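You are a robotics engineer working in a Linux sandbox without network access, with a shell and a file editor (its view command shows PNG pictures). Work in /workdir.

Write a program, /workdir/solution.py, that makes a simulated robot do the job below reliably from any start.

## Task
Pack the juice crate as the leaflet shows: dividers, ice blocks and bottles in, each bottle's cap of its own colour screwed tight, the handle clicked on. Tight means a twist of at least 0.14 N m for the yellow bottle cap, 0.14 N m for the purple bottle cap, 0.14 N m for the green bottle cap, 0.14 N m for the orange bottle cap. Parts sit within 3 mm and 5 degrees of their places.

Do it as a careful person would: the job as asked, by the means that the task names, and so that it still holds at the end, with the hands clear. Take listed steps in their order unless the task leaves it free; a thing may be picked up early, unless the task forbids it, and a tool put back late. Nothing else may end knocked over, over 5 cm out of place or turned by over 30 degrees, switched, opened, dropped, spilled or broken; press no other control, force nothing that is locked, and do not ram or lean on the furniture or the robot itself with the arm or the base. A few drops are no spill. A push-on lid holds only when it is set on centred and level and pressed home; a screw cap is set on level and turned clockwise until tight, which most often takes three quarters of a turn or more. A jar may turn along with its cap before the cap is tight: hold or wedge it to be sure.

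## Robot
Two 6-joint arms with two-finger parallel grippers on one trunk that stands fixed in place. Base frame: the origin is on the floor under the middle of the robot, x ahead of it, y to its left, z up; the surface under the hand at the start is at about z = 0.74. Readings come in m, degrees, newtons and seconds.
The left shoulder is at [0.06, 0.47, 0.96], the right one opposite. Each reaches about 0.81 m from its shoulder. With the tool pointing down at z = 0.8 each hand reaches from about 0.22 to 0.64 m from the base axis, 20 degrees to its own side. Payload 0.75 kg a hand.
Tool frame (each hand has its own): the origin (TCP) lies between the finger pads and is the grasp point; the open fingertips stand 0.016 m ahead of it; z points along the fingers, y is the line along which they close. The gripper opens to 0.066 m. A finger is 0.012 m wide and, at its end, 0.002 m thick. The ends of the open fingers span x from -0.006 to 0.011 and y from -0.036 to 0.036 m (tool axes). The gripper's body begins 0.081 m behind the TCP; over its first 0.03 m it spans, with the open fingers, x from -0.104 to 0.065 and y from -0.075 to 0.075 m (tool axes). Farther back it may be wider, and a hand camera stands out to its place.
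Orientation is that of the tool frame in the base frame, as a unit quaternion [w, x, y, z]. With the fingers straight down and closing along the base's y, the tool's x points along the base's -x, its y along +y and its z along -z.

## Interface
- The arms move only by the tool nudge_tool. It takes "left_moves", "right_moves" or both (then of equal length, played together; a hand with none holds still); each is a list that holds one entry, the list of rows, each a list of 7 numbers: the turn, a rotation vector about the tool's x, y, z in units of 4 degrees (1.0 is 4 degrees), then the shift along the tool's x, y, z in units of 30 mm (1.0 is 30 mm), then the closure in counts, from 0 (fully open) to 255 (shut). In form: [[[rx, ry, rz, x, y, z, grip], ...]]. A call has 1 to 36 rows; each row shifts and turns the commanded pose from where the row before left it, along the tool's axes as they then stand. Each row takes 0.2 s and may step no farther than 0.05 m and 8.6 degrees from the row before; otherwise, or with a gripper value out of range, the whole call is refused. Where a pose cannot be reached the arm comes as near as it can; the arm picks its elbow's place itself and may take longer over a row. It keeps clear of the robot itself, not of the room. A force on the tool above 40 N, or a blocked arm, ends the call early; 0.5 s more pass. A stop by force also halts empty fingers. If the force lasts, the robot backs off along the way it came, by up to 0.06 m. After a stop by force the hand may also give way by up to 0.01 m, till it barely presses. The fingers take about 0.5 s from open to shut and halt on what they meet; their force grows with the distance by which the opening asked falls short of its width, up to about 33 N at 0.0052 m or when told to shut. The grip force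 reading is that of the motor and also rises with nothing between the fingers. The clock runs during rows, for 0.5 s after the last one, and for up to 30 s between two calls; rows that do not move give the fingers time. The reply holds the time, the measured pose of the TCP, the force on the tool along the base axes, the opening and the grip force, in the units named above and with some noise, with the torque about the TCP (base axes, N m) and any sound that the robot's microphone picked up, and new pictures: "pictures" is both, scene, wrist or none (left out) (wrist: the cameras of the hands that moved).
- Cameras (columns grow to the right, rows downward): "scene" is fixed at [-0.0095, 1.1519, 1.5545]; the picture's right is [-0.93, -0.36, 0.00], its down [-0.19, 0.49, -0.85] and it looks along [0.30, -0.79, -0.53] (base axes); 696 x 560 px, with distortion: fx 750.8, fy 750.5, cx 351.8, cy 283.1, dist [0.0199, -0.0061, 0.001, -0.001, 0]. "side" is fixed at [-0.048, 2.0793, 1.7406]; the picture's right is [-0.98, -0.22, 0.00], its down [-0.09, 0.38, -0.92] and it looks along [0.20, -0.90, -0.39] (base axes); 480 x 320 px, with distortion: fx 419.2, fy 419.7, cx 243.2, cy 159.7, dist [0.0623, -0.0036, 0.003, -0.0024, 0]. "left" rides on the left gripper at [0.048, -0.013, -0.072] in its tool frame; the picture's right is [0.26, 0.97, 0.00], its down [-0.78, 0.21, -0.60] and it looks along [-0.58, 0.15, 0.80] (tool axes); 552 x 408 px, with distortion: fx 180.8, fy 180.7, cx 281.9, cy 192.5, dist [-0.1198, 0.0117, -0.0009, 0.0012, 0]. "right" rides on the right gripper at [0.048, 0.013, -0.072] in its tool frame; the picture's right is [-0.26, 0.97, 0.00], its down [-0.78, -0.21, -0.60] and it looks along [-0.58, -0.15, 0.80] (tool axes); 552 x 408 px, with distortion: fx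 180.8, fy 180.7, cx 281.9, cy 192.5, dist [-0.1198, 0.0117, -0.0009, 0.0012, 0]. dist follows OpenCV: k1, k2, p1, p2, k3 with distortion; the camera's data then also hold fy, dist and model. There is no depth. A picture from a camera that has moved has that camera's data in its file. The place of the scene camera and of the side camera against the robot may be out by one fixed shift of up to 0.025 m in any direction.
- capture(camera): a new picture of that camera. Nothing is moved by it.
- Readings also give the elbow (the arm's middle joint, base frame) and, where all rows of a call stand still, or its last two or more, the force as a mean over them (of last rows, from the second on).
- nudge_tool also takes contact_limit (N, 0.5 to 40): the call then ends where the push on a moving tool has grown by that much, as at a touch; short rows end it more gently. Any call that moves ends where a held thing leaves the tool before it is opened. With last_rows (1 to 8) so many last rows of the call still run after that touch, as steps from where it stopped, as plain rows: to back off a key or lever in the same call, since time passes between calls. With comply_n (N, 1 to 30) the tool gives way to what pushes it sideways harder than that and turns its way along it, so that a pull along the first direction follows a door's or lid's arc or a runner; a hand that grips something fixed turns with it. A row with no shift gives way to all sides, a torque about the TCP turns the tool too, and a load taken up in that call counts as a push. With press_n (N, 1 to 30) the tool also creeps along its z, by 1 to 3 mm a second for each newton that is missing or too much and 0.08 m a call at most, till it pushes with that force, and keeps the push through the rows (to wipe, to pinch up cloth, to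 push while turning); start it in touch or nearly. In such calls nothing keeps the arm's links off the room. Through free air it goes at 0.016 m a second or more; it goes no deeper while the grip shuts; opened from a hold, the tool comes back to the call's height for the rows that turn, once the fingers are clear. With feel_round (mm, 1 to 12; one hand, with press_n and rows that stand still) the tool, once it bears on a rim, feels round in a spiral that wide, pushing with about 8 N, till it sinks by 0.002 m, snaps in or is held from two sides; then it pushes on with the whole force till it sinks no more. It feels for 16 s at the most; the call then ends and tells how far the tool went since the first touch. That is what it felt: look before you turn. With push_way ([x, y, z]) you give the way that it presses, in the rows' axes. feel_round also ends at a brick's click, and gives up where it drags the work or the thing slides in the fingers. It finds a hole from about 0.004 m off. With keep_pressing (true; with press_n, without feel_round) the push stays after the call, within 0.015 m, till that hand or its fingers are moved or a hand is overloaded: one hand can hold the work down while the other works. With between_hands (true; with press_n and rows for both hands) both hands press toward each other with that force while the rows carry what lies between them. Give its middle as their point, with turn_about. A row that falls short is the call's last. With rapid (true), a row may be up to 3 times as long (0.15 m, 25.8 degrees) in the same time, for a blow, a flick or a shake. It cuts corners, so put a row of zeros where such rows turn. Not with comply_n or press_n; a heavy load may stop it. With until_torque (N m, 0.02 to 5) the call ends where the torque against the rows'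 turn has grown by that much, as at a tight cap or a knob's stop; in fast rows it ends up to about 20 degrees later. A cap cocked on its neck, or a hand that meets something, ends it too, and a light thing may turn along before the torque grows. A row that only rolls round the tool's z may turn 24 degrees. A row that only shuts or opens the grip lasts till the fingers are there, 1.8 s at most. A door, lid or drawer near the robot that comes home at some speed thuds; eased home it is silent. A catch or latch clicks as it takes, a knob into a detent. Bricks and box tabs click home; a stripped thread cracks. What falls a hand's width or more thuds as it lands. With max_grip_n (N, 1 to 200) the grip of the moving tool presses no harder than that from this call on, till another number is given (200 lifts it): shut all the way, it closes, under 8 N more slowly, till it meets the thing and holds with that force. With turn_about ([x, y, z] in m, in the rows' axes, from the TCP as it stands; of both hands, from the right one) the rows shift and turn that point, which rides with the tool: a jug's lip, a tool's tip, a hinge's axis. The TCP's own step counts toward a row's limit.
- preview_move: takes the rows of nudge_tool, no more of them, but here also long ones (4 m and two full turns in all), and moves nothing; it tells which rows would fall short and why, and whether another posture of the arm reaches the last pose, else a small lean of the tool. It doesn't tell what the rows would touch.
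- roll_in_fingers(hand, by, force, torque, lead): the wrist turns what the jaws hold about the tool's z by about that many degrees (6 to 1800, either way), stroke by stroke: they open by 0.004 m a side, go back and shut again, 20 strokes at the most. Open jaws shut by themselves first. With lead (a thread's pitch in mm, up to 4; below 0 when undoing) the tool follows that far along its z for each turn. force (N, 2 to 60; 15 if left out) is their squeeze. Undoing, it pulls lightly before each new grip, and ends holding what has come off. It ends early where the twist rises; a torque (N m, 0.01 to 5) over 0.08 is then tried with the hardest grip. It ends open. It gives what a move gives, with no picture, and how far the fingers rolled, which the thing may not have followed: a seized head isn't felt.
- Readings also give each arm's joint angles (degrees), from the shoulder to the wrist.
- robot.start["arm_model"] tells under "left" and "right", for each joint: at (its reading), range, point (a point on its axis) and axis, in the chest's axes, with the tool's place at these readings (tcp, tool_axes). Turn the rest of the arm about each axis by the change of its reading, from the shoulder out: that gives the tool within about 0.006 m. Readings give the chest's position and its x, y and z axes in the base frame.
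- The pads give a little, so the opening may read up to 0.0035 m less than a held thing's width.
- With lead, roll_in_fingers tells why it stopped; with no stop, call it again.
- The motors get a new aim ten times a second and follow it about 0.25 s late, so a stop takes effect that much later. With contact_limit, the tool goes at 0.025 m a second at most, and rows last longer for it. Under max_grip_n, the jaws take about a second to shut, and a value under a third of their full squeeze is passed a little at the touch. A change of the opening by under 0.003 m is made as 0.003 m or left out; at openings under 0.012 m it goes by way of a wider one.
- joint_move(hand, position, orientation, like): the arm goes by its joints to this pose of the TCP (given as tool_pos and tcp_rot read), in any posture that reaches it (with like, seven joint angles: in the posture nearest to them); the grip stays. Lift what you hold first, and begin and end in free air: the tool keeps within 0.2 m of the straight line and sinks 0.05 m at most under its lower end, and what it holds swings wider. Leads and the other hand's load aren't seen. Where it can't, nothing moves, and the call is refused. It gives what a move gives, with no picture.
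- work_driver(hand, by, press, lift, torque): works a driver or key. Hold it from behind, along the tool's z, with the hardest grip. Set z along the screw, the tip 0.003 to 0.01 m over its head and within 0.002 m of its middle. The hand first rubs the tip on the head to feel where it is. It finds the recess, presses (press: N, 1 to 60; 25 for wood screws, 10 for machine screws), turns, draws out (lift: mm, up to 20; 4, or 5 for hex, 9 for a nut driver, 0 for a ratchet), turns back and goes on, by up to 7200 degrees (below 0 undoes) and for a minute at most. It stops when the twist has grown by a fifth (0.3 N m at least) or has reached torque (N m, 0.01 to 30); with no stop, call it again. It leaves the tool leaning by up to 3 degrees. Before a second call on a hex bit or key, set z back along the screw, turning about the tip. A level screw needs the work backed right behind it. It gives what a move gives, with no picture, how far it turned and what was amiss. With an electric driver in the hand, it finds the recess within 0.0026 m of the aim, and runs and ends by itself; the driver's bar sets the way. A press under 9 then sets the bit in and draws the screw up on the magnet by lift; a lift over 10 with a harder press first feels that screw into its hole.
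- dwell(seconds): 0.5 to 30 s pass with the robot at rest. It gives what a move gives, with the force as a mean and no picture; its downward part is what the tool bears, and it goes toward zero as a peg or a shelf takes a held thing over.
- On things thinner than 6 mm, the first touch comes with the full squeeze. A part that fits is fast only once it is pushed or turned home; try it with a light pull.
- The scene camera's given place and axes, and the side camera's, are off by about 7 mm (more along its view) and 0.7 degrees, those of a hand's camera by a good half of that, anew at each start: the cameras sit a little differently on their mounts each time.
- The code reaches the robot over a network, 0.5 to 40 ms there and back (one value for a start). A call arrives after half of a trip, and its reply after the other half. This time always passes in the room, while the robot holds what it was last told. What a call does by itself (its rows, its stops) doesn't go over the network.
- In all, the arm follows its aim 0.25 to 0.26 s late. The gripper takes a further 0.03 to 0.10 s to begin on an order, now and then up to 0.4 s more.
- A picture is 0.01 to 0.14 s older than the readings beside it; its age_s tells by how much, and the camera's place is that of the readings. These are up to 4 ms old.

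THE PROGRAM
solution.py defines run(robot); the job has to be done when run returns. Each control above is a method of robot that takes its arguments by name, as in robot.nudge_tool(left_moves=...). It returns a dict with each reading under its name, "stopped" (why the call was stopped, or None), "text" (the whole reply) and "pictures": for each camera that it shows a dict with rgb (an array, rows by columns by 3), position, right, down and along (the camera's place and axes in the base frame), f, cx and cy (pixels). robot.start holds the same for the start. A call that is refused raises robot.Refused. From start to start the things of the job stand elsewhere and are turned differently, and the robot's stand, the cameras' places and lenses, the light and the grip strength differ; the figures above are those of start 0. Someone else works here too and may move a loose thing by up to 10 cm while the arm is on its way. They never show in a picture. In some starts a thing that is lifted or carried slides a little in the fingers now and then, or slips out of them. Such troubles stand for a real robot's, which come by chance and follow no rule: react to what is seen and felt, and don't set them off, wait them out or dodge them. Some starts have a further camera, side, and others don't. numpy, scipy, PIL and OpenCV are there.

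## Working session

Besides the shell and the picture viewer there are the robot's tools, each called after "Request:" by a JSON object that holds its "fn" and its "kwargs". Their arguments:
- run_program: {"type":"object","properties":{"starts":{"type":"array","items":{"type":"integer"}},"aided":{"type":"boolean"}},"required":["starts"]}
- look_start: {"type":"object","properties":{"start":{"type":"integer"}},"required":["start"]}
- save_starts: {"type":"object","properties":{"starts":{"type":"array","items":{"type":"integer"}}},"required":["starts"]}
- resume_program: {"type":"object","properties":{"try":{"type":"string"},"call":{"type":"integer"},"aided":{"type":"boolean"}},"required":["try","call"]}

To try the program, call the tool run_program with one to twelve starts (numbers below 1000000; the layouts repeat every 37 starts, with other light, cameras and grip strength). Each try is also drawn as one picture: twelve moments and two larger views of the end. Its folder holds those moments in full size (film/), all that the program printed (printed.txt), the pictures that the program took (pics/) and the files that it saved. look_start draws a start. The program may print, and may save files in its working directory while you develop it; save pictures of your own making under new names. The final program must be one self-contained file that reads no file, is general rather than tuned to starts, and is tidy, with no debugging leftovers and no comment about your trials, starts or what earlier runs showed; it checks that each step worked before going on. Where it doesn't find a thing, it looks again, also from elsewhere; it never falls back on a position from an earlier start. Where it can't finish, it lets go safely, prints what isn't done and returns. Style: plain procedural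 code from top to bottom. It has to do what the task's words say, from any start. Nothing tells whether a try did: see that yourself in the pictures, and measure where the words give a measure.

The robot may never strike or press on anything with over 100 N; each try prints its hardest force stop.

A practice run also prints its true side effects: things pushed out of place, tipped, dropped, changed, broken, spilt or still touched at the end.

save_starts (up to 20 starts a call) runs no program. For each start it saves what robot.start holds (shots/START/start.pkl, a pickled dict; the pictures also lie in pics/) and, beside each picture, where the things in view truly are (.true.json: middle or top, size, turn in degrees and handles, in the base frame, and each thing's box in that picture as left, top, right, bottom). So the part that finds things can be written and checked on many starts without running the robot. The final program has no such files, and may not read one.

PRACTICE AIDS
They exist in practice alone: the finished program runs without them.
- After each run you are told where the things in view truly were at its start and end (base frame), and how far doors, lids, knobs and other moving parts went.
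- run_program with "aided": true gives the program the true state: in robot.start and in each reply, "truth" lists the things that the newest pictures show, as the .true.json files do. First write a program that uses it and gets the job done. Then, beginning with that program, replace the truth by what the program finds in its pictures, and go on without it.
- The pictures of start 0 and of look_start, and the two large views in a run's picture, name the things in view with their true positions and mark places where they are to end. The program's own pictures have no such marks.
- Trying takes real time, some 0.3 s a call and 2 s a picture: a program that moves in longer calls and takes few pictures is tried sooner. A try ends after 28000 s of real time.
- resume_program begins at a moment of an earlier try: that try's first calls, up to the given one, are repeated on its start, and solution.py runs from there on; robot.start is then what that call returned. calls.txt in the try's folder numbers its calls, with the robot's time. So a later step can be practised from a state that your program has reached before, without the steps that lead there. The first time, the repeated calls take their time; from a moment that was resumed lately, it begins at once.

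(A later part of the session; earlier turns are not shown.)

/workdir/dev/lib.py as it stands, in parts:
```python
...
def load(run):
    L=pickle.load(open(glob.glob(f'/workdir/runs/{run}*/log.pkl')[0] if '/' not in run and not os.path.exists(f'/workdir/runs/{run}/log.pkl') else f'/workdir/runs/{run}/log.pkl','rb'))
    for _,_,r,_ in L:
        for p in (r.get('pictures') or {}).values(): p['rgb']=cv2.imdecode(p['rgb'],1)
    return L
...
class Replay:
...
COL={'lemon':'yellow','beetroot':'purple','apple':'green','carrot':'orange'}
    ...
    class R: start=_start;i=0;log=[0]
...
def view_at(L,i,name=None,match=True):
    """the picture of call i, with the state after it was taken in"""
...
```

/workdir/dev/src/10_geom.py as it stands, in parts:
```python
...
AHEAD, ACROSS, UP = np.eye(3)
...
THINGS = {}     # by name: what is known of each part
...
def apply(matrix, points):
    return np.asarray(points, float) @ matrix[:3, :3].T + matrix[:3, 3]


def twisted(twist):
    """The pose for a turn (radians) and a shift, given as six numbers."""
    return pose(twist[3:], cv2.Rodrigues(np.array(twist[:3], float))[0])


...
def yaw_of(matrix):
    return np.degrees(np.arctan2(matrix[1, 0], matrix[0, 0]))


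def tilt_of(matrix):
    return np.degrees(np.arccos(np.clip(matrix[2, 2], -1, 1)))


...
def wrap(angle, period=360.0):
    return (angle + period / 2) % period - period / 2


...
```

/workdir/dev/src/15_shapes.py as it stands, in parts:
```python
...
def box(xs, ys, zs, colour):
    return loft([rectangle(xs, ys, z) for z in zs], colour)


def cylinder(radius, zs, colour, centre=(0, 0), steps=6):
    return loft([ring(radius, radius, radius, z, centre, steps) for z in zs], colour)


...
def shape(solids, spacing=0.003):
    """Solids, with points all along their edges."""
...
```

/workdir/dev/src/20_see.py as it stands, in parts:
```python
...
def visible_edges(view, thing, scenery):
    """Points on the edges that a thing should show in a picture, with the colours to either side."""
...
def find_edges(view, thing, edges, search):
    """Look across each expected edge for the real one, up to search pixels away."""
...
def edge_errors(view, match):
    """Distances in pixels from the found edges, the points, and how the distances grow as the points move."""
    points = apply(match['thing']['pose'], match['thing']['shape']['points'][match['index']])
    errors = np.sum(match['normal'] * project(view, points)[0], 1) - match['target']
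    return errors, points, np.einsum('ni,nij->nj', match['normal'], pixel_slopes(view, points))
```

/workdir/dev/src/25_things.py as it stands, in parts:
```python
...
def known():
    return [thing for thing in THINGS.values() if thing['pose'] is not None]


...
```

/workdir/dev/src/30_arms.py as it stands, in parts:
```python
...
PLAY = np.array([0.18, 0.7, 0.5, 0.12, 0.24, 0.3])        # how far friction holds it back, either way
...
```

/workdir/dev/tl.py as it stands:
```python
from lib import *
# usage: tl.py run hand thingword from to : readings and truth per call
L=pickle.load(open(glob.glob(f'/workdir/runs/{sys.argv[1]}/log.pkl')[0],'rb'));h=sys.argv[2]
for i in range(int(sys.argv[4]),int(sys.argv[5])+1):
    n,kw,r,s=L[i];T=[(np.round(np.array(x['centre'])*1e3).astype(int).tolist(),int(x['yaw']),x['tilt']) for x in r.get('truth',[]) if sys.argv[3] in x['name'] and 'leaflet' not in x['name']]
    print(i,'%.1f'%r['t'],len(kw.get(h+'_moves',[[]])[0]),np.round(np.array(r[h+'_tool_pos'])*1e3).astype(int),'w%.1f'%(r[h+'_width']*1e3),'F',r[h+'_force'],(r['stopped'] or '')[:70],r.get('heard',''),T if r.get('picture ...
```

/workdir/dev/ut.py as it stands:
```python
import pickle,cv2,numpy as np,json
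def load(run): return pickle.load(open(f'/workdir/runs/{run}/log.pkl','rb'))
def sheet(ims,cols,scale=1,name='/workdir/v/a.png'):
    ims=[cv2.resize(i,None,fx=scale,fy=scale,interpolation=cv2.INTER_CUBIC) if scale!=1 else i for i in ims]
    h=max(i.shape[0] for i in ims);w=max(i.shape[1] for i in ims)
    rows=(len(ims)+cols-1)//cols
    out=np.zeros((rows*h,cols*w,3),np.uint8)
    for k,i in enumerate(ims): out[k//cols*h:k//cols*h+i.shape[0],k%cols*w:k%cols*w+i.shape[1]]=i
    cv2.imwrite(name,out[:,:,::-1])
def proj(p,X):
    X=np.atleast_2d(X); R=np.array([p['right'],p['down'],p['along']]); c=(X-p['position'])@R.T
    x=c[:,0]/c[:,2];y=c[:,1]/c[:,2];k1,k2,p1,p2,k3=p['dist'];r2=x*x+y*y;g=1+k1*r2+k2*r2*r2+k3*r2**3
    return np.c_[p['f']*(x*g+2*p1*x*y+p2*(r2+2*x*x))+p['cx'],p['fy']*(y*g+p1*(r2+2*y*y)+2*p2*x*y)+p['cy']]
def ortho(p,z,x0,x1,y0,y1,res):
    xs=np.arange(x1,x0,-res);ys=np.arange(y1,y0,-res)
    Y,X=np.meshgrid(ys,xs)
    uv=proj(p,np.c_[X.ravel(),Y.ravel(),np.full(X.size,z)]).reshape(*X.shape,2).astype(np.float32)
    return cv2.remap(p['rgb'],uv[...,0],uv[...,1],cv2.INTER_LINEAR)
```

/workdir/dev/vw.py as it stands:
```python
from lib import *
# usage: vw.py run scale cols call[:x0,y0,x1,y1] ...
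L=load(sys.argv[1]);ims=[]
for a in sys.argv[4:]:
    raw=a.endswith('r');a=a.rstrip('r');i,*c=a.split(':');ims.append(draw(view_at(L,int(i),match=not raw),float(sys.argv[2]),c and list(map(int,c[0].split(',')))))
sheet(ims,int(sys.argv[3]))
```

```bash
cd /workdir/runs; awk '$1>=188 && $1<=300' 015_start9/notes.txt | cut -c1-130 | awk 'NR<22 || NR>44'; cd ../dev; python tl.py 015_start9 right beetroot 194 300 | grep '\[(' | cut -c1-30,60-200 | sed 's/stopped in.*muc//' | awk 'NR<8 || NR%6==0'; awk '$1>=50 && $1<=62' ../runs/015_start2/notes.txt | cut -c1-130
```

```text
188 412s found purple bottle [356.6 -147.4] was [360.5 -144.2]
188 412s plan purple bottle ('right', np.float64(0.0), 0, [])
189 415s reach purple bottle right support 0.761 53.6 off 0.452 1.86
192 419s down [-0.6 0.9 -1.5]
194 422s grip 31.2 [0.97 -0.36 0.13]
195 423s lifted 0.792 30 [-0.7 -0.3 -0.9 0.4 -1.4 -0.3]
196 427s line up 1.15 [-0.2 0.3 -0.9 -0.7 0.1 124.2] 0.758 0.925
198 430s line up 3.55 [-1.3 -0.0 1.2 -0.1 -3.1 59.5] 0.746 0.9
201 433s line up 1.44 [-0.4 0.2 0.3 -1.0 -0.8 63.1] 0.769 0.884
202 436s lowered [0.1 0.0 0.5 0.8 -0.8 56.6] [-0.6 -1.6 -1.0] True 0.854
202 436s line up 1.37 [0.1 0.0 0.5 0.8 -0.8 56.6] 0.854 0.844
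204 438s line up 0.971 [0.1 0.0 -0.1 0.1 0.9 62.8] 0.785 0.9
205 439s lowered [0.2 -0.5 -0.3 3.1 -0.1 56.6] [-2.1 -1.1 -0.6] True 0.844
205 439s watch 3.22 [376.1 99.4 911.9] [-0.45 -0.78 -0.42]
208 446s line up 8.48 [3.2 -0.9 -5.2 4.7 3.7 56.9] 0.823 0.882
213 451s line up 4.34 [0.1 -0.5 -5.7 0.1 -1.6 60.0] 0.872 0.881
217 454s line up 1.33 [0.6 0.3 -0.6 -0.0 1.1 63.0] 0.643 0.926
219 458s lowered [0.6 0.3 -0.6 1.9 1.2 57.1] [0.0 -1.8 -1.4] True 0.693
219 458s line up 2.6 [0.6 0.3 -0.6 1.9 1.2 57.1] 0.693 0.9
226 464s line up 0.753 [0.0 0.1 -0.2 0.3 -0.6 60.9] 0.718 0.917
228 468s lowered [1.3 0.7 2.0 -1.4 2.2 55.2] [-1.4 -2.1 -2.9] True 0.611
285 540s grip 31.2 [0.1 0.1 1.0]
286 542s lifted 0.841 19.3 [-0.3 1.4 0.9 -2.9 -0.5 1.2]
287 546s line up 2.94 [-0.4 0.7 -0.5 -2.3 1.4 115.9] 0.679 0.908
293 553s line up 2.59 [0.2 0.9 0.7 -2.1 0.9 63.4] 0.727 0.875
295 555s line up 2.02 [0.1 0.5 0.2 -1.8 0.6 61.6] 0.691 0.876
296 560s lowered [0.6 0.0 0.5 -1.3 2.2 1.5] [0.1 -0.5 2.2] True 0.523
297 562s SLID purple bottle 0.334 0.407 [0.0 0.5 -0.0 -1.3 0.1 -8.0]
297 562s lowered [0.2 1.7 0.9 -3.7 -1.2 -6.7] [1.1 -0.5 -1.6] True 0.66
298 564s lowered [-0.3 0.6 -0.1 -4.0 -0.9 -5.8] [-0.3 -0.6 1.7] True 0.487
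299 567s lowered [0.2 0.0 -0.2 -2.4 1.3 -5.8] [0.2 1.5 6.4] False 0.576
300 569s lowered [-0.2 0.1 -0.1 -2.5 -0.1 -5.5] [-1.2 -0.3 7.6] False 0.613
195 422.9 4 [ 348 -145  890] w350, -148, 826], 101, 1)]
196 427.4 18 [301 -39 997] w317, -36, 932], 167, 1)]
198 430.5 1 [300 -38 932] w31.7, -37, 868], 168, 1)]
201 433.4 1 [300 -38 936] w31., -36, 871], 167, 3)]
202 435.6 19 [299 -39 929] w31ed in row 6 (right hand): the force on the tool changed by as muc  [([308, -38, 865], 167, 3)]
204 437.5 1 [300 -39 935] w31.09, -38, 871], 166, 3)]
205 439.3 19 [299 -40 929] w31ed in row 4 (right hand): the force on the tool changed by as muc  [([308, -40, 865], 166, 4)]
216 453.6 1 [303 -40 937] w31., -37, 872], 176, 0)]
227 466.9 18 [305 -37 932] w31d in row 8 (right hand): the force on the tool changed by as muc  [([310, -35, 867], 179, 1)]
241 480.0 1 [307 -39 937] w31., -37, 870], -178, 5)]
252 490.9 1 [304 -40 937] w31.08, -39, 872], 176, 2)]
261 501.7 18 [303 -38 930] w31 in row 6 (right hand): the force on the tool changed by as muc  [([307, -38, 865], 176, 3)]
271 512.3 1 [303 -38 935] w31.06, -39, 871], 176, 4)]
280 534.0 17 [ 310 -242  907] ([309, -246, 800], 168, 0)]
296 559.5 18 [299 -37 872] w31 in row 18 (right hand): the force on the tool changed by as mu  [([307, -35, 809], -104, 2)]
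51 126s down [0.5 -3.8 -4.4]
55 130s grip 38.4 [4.3 5.5 2.4]
56 131s gone [('crate', '0.00 0.18 20')]
56 131s lifted 0.937 15.8 [0.1 -0.0 0.1 0.7 2.9 2.8]
58 140s put down yellow cap [-0.62 0.24 -0.45] 0.451
61 149s found crate [348.1 1.4] was [350.2 9.8]
61 149s plan first short divider ('left', np.float64(0.6), 0, [])
62 154s reach first short divider left support 0.978 59.2 off 0.883 0.285
```

```bash
cd /workdir/dev; python vw.py 015_start9 1.3 3 197:60,0,500,312 206:60,0,500,312 211:60,0,500,312 212:60,0,500,312 563:60,0,500,312 563:60,0,500,312r 2>&1 | tail -3; python - <<'E'
import pickle
L=pickle.load(open('/workdir/runs/015_start9/log.pkl','rb'))
print([(i,list(L[i][2]['pictures'])) for i in list(range(194,216))+list(range(560,584)) if L[i][2].get('pictures')])
E
```

```text
    set_up(Replay(L));st=L[i+1][3];r=L[i][2];name=name or list(r['pictures'])[0]
                                                          ~~~~~~~~~~~~~~~~~~~^^^
IndexError: list index out of range
[(195, ['right']), (196, ['right']), (198, ['right']), (201, ['right']), (202, ['right']), (204, ['right']), (205, ['right']), (207, ['right']), (208, ['left']), (212, ['right']), (213, ['left']), (561, ['left']), (562, ['left']), (564, ['left']), (565, ['right']), (570, ['left']), (571, ['right']), (574, ['left']), (575, ['right']), (576, ['left']), (577, ['right']), (583, ['left'])]
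```

```bash
cd /workdir/dev; python vw.py 015_start9 1.35 3 195:60,0,500,312 201:60,0,500,312 208:60,0,500,312 201:60,0,500,312r 565:60,0,500,312 565:60,0,500,312r 2>&1 | tail -3
```

```text
(no output)
```

View /workdir/v/a.png

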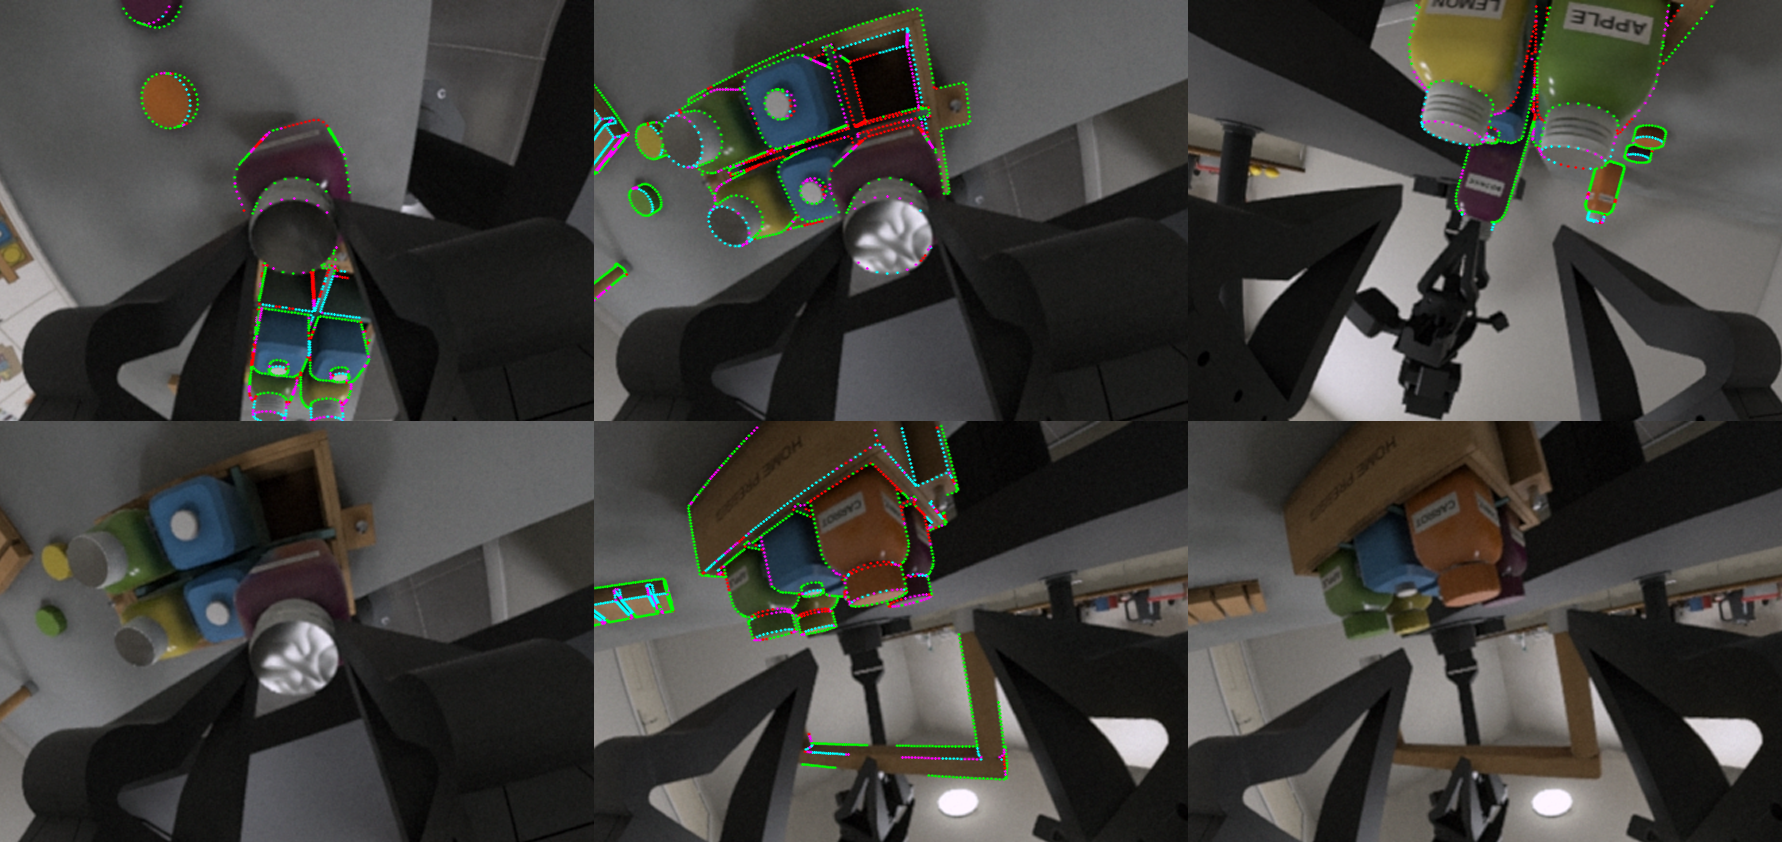

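```bash
cd /workdir/dev; cat > t20.py <<'E'
from lib import *
# estimate against truth for held things, relative to the crate: t20.py batch kind [verbose]
H=dict(short=.029,long=.029,ice=.052,bottle=.0605,cap=.008,handle=.064)
def tname(n):
    k=n.split()[-1]
    if k=='bottle': return {v:k for k,v in COL.items()}[n.split()[0]]+' juice bottle'
    if k=='cap': return n.split()[0]+' bottle cap'
    return dict(block='ice block',handle='carrying handle').get(k) or ('short divider' if 'short' in n else 'long divider')
def errs(run):
    L=pickle.load(open(run+'/log.pkl','rb'));out=[]
    for i in range(1,len(L)-1):
        r=L[i][2];st=L[i+1][3]
        if not r.get('pictures') or 'truth' not in r: continue
        for n,t in st['things'].items():
            if t['parent'] in('left','right'):
                kind=[k for k in H if k in n][0]
                c=[x for x in r['truth'] if x['name']==tname(n)];cr=[x for x in r['truth'] if x['name']=='juice crate']
                if not c or not cr: continue
                p=apply(t['pose'],(0,0,H[kind]));C=st['things']['crate']['pose']
                x=min(c,key=lambda x:np.linalg.norm(p-x['centre']))
                if np.linalg.norm(p[:2]-C[:2,3])>0.09: continue
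                e=(p-apply(C,(0,0,.04)))-(np.array(x['centre'])-cr[0]['centre']);R=st['hands'][t['parent']]['pose'][:3,:3]
                ey=R[:,1]*(1,1,0);ey/=np.linalg.norm(ey);ex=np.cross(ey,-UP)
                per=dict(ice=90,bottle=90,cap=1).get(kind,180)
                out.append((i,n,kind,list(r['pictures'])[0]!=t['parent'],e@ex*1e3,e@ey*1e3,e[2]*1e3,wrap(yaw_of(t['pose'])-yaw_of(C)-x['yaw']+cr[0]['yaw'],per),tilt_of(t['pose']),x['tilt'],t['support']))
    return out
if __name__=='__main__':
  for run in sorted(glob.glob('/workdir/runs/%s*'%sys.argv[1])):
    O=errs(run);print(run[14:])
    for n in dict.fromkeys(o[1] for o in O):
        if not any(k in n for k in sys.argv[2].split(',')): continue
        A=np.array([o[4:] for o in O if o[1]==n],float)
        print('  %-20s n=%2d first'%(n,len(A)),np.round(A[0],1),'mean',np.round(A.mean(0),1),'sd',np.round(A.std(0)[:4],1))
E
python t20.py 015 bottle,ice,handle
```

```text
015_start1
  first ice block      n= 4 first [-0.6  0.5  0.2  0.7  1.3  1.   0.9] mean [-0.3  0.2  0.5  0.3  0.6  0.5  0.9] sd [0.3 0.3 0.1 0.2]
  second ice block     n= 3 first [0.1 0.1 1.9 0.2 0.5 1.  0.8] mean [ 0.6 -0.   1.3  0.1  0.3  0.3  0.8] sd [0.4 0.1 0.5 0.3]
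  green bottle         n= 9 first [ 1.4 -0.2  0.9 -1.6  1.   1.   0.8] mean [ 0.2 -0.8  0.1  0.1  0.6  1.   0.8] sd [0.7 0.4 0.4 1.4]
  yellow bottle        n= 4 first [1.  0.4 0.  0.4 0.6 0.  0.9] mean [0.5 0.4 0.1 0.4 0.3 0.  0.9] sd [0.4 0.1 0.4 0.4]
  purple bottle        n= 8 first [-1.4 -0.5  0.5 -1.3  0.7  1.   0.7] mean [-1.4 -0.9 -0.1 -1.8  0.7  1.   0.7] sd [0.3 0.2 0.3 0.5]
  orange bottle        n= 4 first [-0.3  0.7  0.7 -1.6  0.5  0.   0.6] mean [-0.4  0.   0.3 -1.4  0.4  0.2  0.7] sd [0.3 0.5 0.4 0.4]
  handle               n= 7 first [ 6.   0.7  2.8 -0.1  0.7  1.   0.8] mean [ 2.4  0.7  1.  -0.2  0.7  0.7  0.9] sd [2.5 0.2 1.8 0.1]
015_start2
  first ice block      n= 7 first [1.4 0.2 1.  1.2 0.5 1.  0.9] mean [1.  0.  1.  1.4 0.3 0.1 0.9] sd [0.3 0.3 0.1 0.2]
  second ice block     n= 5 first [0.7 0.2 2.2 1.  0.6 1.  0.8] mean [0.9 0.3 1.4 1.  0.6 0.4 0.9] sd [0.3 0.2 0.5 0.3]
  green bottle         n= 5 first [ 0.8  0.7  0.9 -0.9  0.4  0.   0.7] mean [ 0.1  0.   0.3 -1.   0.3  0.   0.7] sd [0.5 0.4 0.3 0.2]
  yellow bottle        n= 9 first [ 1.1 -0.1  1.5  0.6  0.4  0.   0.7] mean [0.6 0.1 0.7 0.9 0.4 0.1 0.8] sd [0.6 0.3 0.6 0.4]
  purple bottle        n= 4 first [-0.8  1.2  0.6 -2.   1.   1.   0.8] mean [-1.2  0.8 -0.5 -1.1  0.7  1.   0.7] sd [1.  0.5 0.9 0.6]
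  orange bottle        n= 3 first [ 1.3 -0.2  1.  -0.8  1.2  1.   0.8] mean [ 1.3 -0.1  0.6 -0.7  0.5  0.3  0.8] sd [0.  0.1 0.5 0.5]
  handle               n=11 first [ 4.3 -0.9  1.7  0.7  0.9  1.   0.7] mean [ 0.8 -0.2  0.5  0.3  0.6  1.   0.9] sd [1.8 0.7 1.1 0.3]
015_start4
  first ice block      n= 5 first [ 1.1 -0.5  1.5 -0.1  0.4  0.   0.9] mean [ 1.1 -0.5  1.3  0.   0.5  0.2  0.9] sd [0.3 0.2 0.2 0.1]
  second ice block     n= 5 first [ 0.3 -0.2  1.4  0.4  0.7  1.   0.9] mean [ 0.8 -0.6  1.   0.3  0.6  0.4  0.9] sd [0.3 0.3 0.3 0.3]
  green bottle         n= 8 first [ 0.6 -0.5  0.6  0.5  0.5  1.   0.8] mean [-0.1  0.5 -0.2  0.8  0.5  0.1  0.7] sd [0.8 0.5 0.5 0.6]
  yellow bottle        n= 3 first [ 0.2  1.   1.4 -0.6  0.8  1.   0.8] mean [ 0.5  0.9  0.8 -0.8  0.5  0.3  0.8] sd [0.4 0.2 0.4 0.2]
  purple bottle        n=11 first [-3.7  0.4  2.2 -0.6  0.3  5.   0.9] mean [-2.5  0.   0.7 -0.4  0.8  3.4  0.6] sd [1.4 0.2 1.  0.2]
  orange bottle        n= 8 first [0.2 0.1 0.7 0.3 0.5 0.  0.8] mean [-0.9  0.2 -0.2  1.5  0.5  0.1  0.8] sd [0.6 0.5 0.5 0.6]
  handle               n=11 first [2.2 0.6 1.4 0.1 0.6 1.  1. ] mean [ 0.4  0.9  0.3 -0.   0.5  0.6  0.9] sd [1.2 0.6 1.2 0.3]
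015_start9
  first ice block      n= 5 first [0.8 0.2 1.4 0.  1.4 2.  0.9] mean [0.7 0.5 1.3 0.4 0.6 0.6 0.9] sd [0.2 0.2 0.1 0.3]
  second ice block     n= 4 first [ 0.6  0.3  1.8 -0.7  1.9  2.   0.9] mean [ 0.7  0.1  1.4 -0.1  0.8  0.8  0.9] sd [0.3 0.2 0.4 0.5]
  green bottle         n= 4 first [ 0.   0.6  1.1 -1.5  0.6  0.   0.7] mean [ 0.1  0.   0.4 -2.4  0.4  0.   0.7] sd [0.2 0.4 0.4 0.6]
  yellow bottle        n= 8 first [ 0.7  0.9  1.  -0.4  0.6  0.   0.8] mean [ 0.3  0.   0.  -0.1  0.7  0.   0.8] sd [0.8 0.4 0.6 0.6]
  purple bottle        n=53 first [-0.5  1.4  0.7 -1.9  0.3  1.   0.8] mean [-1.9  0.3 -1.3 -8.1  0.7  2.5  0.4] sd [1.  0.9 1.9 5.8]
  orange bottle        n= 4 first [ 0.9  0.4  0.1 -0.5  0.5  0.   0.7] mean [ 0.5  0.   0.1 -0.2  0.5  0.2  0.8] sd [0.3 0.2 0.2 0.3]
  handle               n= 9 first [ 3.7 -0.5  1.5  0.2  0.5  0.   0.9] mean [ 0.6 -0.4  0.3  0.3  0.4  0.7  0.9] sd [1.7 0.5 1.3 0.3]
```

```bash
cd /workdir/dev; awk '$1>=44 && $1<=50' ../runs/015_start2/notes.txt | cut -c1-130; python - <<'E'
from lib import *
L=pickle.load(open('/workdir/runs/015_start2/log.pkl','rb'))
for i in range(47,57):
    r=L[i][2];print(i,r['left_joint angles'],r['left_force'],r['left_width'],[x['centre'] for x in r['truth'] if x['name'] in('juice crate','yellow bottle cap')] if r.get('pictures') else '')
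# follow statistics
import collections
for run in sorted(glob.glob('/workdir/runs/015*')):
    F=pickle.load(open(run+'/follows.pkl','rb'));print(run[14:])
    for h in('left','right'):
      for lim in(False,True):
        S=[[] for _ in range(6)];E=[]
        for f in F:
            if f['hand']!=h or f['stopped'] or f['touching'] or bool(f['limit'])!=lim: continue
            G=np.vstack([f['start'],f['goals']]);d=G[-1]-G[max(0,len(G)-4)];res=G[-1]-f['end'];E.append(np.linalg.norm(f['err']))
            for j in range(6):
                if abs(d[j])>PLAY[j]*0.6: S[j].append((np.sign(d[j]),res[j]))
        print(' ',h,lim,len(E),'med %.1f p90 %.1f'%(np.median(E)*1e3,np.percentile(E,90)*1e3),'short',np.array([np.mean([a*b for a,b in s]) if s else 0 for s in S]),'sd',np.array([np.std([a*b for a,b in s]) if s else 0 for s in S]))
E
```

```text
44 108s grip 9.6 [-0.07 -0.81 0.37]
47 115s slid [0.66 -0.24] 0.171 0.931
47 115s crate effort 0.187 0.258 [350.7 9.8] -102
47 115s aside yellow cap left 3.12 [0.36 0.48] []
48 122s reach yellow cap left support 0.767 31.7 off 0.167 0.0494
47 [54.0, 24.5, 0.0, 100.8, 20.5, 43.9, -64.0] [0.0, 0.1, -2.1] 0.0216 [[0.345, 0.009, 0.78], [0.296, 0.14, 0.748]]
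48 [54.1, 25.3, 0.0, 106.3, -1.9, 48.8, 124.3] [-0.4, -1.2, 1.7] 0.0576 [[0.345, 0.009, 0.78], [0.296, 0.14, 0.748]]
49 [54.0, 28.5, 0.0, 107.6, -1.6, 44.3, 123.7] [0.5, -0.4, 1.2] 0.0576 [[0.345, 0.009, 0.78], [0.296, 0.14, 0.748]]
50 [54.2, 30.3, 0.0, 107.2, -1.4, 43.0, 123.8] [-2.0, 0.7, 1.3] 0.0576 
51 [53.9, 31.1, 0.0, 107.0, -1.5, 41.9, 124.6] [-1.5, 4.8, 8.6] 0.0574 
52 [53.8, 31.3, 0.0, 107.0, -2.0, 41.7, 124.9] [1.1, 2.7, 12.8] 0.0576 
53 [53.9, 32.0, 0.0, 107.4, -1.8, 41.7, 123.7] [2.8, 2.3, 11.1] 0.0578 
54 [54.7, 32.0, 0.0, 107.2, -1.1, 42.3, 123.3] [0.0, 2.0, -1.5] 0.0576 
55 [54.9, 32.0, 0.0, 107.2, -1.1, 42.1, 123.1] [0.3, 0.2, -0.8] 0.0384 
56 [55.0, 28.4, 0.0, 107.1, -1.1, 46.7, 123.2] [1.1, 0.0, -1.8] 0.0384 [[0.343, 0.001, 0.78], [0.288, 0.143, 0.775]]
015_start1
  left False 156 med 2.5 p90 5.3 short [-0.06  0.07 -0.05  0.03 -0.06 -0.08] sd [0.19 0.44 0.44 0.27 0.33 0.31]
  left True 39 med 2.2 p90 4.5 short [ 0.1  -0.06 -0.24 -0.01 -0.11 -0.03] sd [0.04 0.24 0.34 0.18 0.3  0.19]
  right False 148 med 2.2 p90 6.3 short [-0.08  0.06 -0.07 -0.01 -0.01 -0.09] sd [0.19 0.52 0.43 0.29 0.37 0.38]
  right True 42 med 2.4 p90 4.7 short [ 0.06 -0.04 -0.3  -0.05 -0.19 -0.14] sd [0.06 0.22 0.28 0.17 0.31 0.28]
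015_start2
  left False 179 med 2.5 p90 5.4 short [-0.05  0.12 -0.05  0.01 -0.07 -0.07] sd [0.22 0.48 0.37 0.28 0.32 0.36]
  left True 43 med 2.2 p90 3.7 short [-0.   -0.04 -0.22 -0.03 -0.16 -0.09] sd [0.1  0.2  0.28 0.19 0.23 0.24]
  right False 131 med 2.4 p90 6.1 short [-0.04  0.01 -0.14  0.03 -0.1  -0.04] sd [0.24 0.53 0.38 0.27 0.31 0.37]
  right True 34 med 2.6 p90 3.9 short [ 0.03 -0.14 -0.21 -0.05 -0.07 -0.14] sd [0.11 0.19 0.27 0.19 0.29 0.25]
015_start4
  left False 191 med 2.2 p90 5.2 short [-0.1   0.07 -0.05  0.   -0.09 -0.1 ] sd [0.22 0.43 0.44 0.24 0.3  0.35]
  left True 53 med 1.9 p90 4.6 short [ 0.01 -0.06 -0.16 -0.07 -0.14 -0.11] sd [0.08 0.2  0.36 0.21 0.3  0.29]
  right False 134 med 2.8 p90 7.3 short [-0.1   0.16 -0.09 -0.03 -0.05 -0.13] sd [0.24 0.51 0.47 0.34 0.39 0.36]
  right True 35 med 2.1 p90 4.6 short [ 0.05 -0.1  -0.24 -0.02 -0.17 -0.01] sd [0.09 0.18 0.27 0.19 0.29 0.22]
015_start9
  left False 148 med 2.3 p90 5.3 short [-0.07  0.1  -0.06  0.01 -0.05 -0.09] sd [0.18 0.48 0.39 0.21 0.33 0.29]
  left True 45 med 1.8 p90 3.7 short [-0.02 -0.06 -0.2  -0.05 -0.19 -0.1 ] sd [0.12 0.22 0.22 0.2  0.2  0.29]
  right False 165 med 2.1 p90 5.4 short [-0.08  0.17 -0.08  0.04 -0.07 -0.06] sd [0.17 0.45 0.35 0.23 0.33 0.26]
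  right True 41 med 2.0 p90 3.2 short [-0.03 -0.09 -0.22 -0.03 -0.16 -0.15] sd [0.13 0.18 0.31 0.22 0.22 0.3 ]
```

```bash
cd /workdir/dev; python - <<'E'
from lib import *
F=[f for run in sorted(glob.glob('/workdir/runs/015*')) for f in pickle.load(open(run+'/follows.pkl','rb'))]
S=[f for f in F if len(f['goals'])<=1 and not f['stopped'] and not f['touching'] and not f['limit']]
print(len(S),'med',np.median([np.linalg.norm(f['err']) for f in S])*1e3, 'xy',np.median([np.linalg.norm(f['err'][:2]) for f in S])*1e3)
for j in range(6):
    d=np.array([f['goals'][-1][j]-f['start'][j] for f in S]);m=np.array([f['end'][j]-f['start'][j] for f in S]);l=np.array([f['lead'][j] for f in S])
    out=[]
    for lo,hi in((0,.05),(.05,.12),(.12,.25),(.25,.5),(.5,1.5)):
        for same in(1,-1):
            k=(abs(d)>=lo)&(abs(d)<hi)&(np.sign(l*d)==same)
            out.append('%3d %5.2f/%4.2f'%(k.sum(),np.mean((m-d)[k]*np.sign(d[k])),np.std((m-d)[k]*np.sign(d[k]))) if k.sum()>4 else ' '*14)
    print('J%d'%(j+1),'|'.join(out))
E
```

```text
472 med 1.6276258200711566 xy 0.8555265080454869
J1  64  0.04/0.07| 69 -0.02/0.05| 80  0.04/0.08| 73 -0.01/0.08| 48  0.03/0.11| 38 -0.06/0.09| 22 -0.02/0.20|              |  7 -0.02/0.12|              
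J2  28  0.09/0.13| 29 -0.06/0.08| 26  0.02/0.17| 36 -0.09/0.07| 73 -0.06/0.15| 51 -0.16/0.13| 72 -0.06/0.24| 41 -0.29/0.15| 30 -0.23/0.30| 18 -0.49/0.30
J3  28  0.15/0.21| 33 -0.08/0.12| 27  0.08/0.16| 25 -0.06/0.19| 35  0.12/0.23| 59  0.07/0.31| 64  0.10/0.32| 61  0.06/0.31| 56 -0.13/0.38|  9  0.15/0.49
J4  42  0.07/0.13| 48 -0.02/0.10| 62  0.08/0.17| 45  0.01/0.14|110  0.01/0.18| 10 -0.08/0.16| 59 -0.02/0.22|  7 -0.10/0.19| 17  0.01/0.25|              
J5  33  0.07/0.23| 22 -0.16/0.25| 37  0.15/0.23| 27  0.03/0.18| 67  0.11/0.25| 41  0.05/0.20|102  0.13/0.29|  8  0.12/0.32| 45 -0.05/0.31| 11 -0.06/0.36
J6  24  0.13/0.17| 30 -0.05/0.16| 35  0.10/0.16| 33  0.02/0.18| 55  0.19/0.23| 69  0.08/0.24| 83  0.10/0.30| 20 -0.01/0.30| 28 -0.08/0.34|  7  0.26/0.16
```

```bash
cd /workdir/dev; cat > t21.py <<'E'
from lib import *
# handle model: joint fit of dimensions on own + watcher picture pairs
from scipy.optimize import least_squares
def model(p):
    hl,hw,z0,z1,r=p
    s=[box((-hl,hl),(-hw,hw),(z0,z1),'wood')]
    for side in(-104,104): s+=[cylinder(r,(16,z0),'wood',(side,0)),cylinder(12,(0,16),'steel',(side,0))]
    return shape(s)
P0=np.array([114,10.2,111,128,9.8])
for run in sorted(glob.glob('/workdir/runs/015*')):
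    L=load(run[14:]);pairs=[]
    for i in range(len(L)-70,len(L)-3):
        a,b=L[i][2].get('pictures'),L[i+1][2].get('pictures')
        if a and b and list(a)!=list(b) and L[i+2][3]['things']['handle']['parent']==list(a)[0]: pairs.append(i)
    for i in pairs[1:3]:
        L2=list(L);L2[i+1]=L[i+1][:3]+(L[i+2][3],)
        V=[view_at(L2,i,match=False),view_at(L,i+1,match=False)];t=THINGS['handle'];base=t['pose'].copy();x=np.r_[P0,np.zeros(6)]
        for it in range(3):
            t['shape']=model(x[:5]);t['pose']=base@twisted(x[5:]*1e-3);M=[find_edges(v,t,visible_edges(v,t,known()),5-it) for v in V]
            pts=t['shape']['points'].copy()
            def morph(p,q):
                o=pts.copy()*1e3;bar=t['shape']['owners']==0;post=np.isin(t['shape']['owners'],(1,3))
                o[bar,0]*=p[0]/q[0];o[bar,1]*=p[1]/q[1];o[bar,2]=p[2]+(o[bar,2]-q[2])*(p[3]-p[2])/(q[3]-q[2])
                c=np.sign(o[post,0])*104;o[post,0]=c+(o[post,0]-c)*p[4]/q[4];o[post,1]*=p[4]/q[4];return o*1e-3
            q=x[:5].copy()
            def res(y):
                t['shape']['points']=morph(y[:5],q);t['pose']=base@twisted(y[5:]*1e-3)
                return np.r_[np.concatenate([edge_errors(v,m)[0]*np.sqrt(m['weight']) for v,m in zip(V,M)]),(y[:5]-P0)/3,y[5:8]/10,y[8:]/1.0,(y[3]-128)*10]
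            x=least_squares(res,x,loss='soft_l1',f_scale=0.4).x
        print(run[14:],i,x)
E
python t21.py
```

```text
015_start1 508 [114.12  10.87 110.11 127.99   9.87  -6.22   2.59  -1.01  -0.07  -0.11   0.34]
015_start1 510 [117.4   10.89 109.73 128.     9.92  -3.78   5.33  -1.47  -0.2    0.24   0.49]
015_start2 498 [119.84  10.82 110.73 127.97   9.79   7.46   3.07   0.82  -0.24   1.27   0.17]
015_start2 505 [117.32  10.68 110.68 127.97   9.8   -3.41   2.15   1.43  -0.14   0.01   0.1 ]
015_start4 540 [117.1   10.61 110.13 127.98   9.73  -1.22   0.85   2.63  -0.13   0.06   0.32]
015_start4 547 [115.66  10.57 110.01 127.98   9.72  -4.02  -0.68   0.55  -0.    -0.31   0.26]
015_start9 570 [114.27  10.7  110.36 127.98   9.8   -5.28  -0.19   1.33   0.03  -0.24   0.18]
015_start9 574 [114.23  10.69 110.39 127.99   9.81  -5.76   0.32   0.21  -0.02  -0.34   0.21]
```

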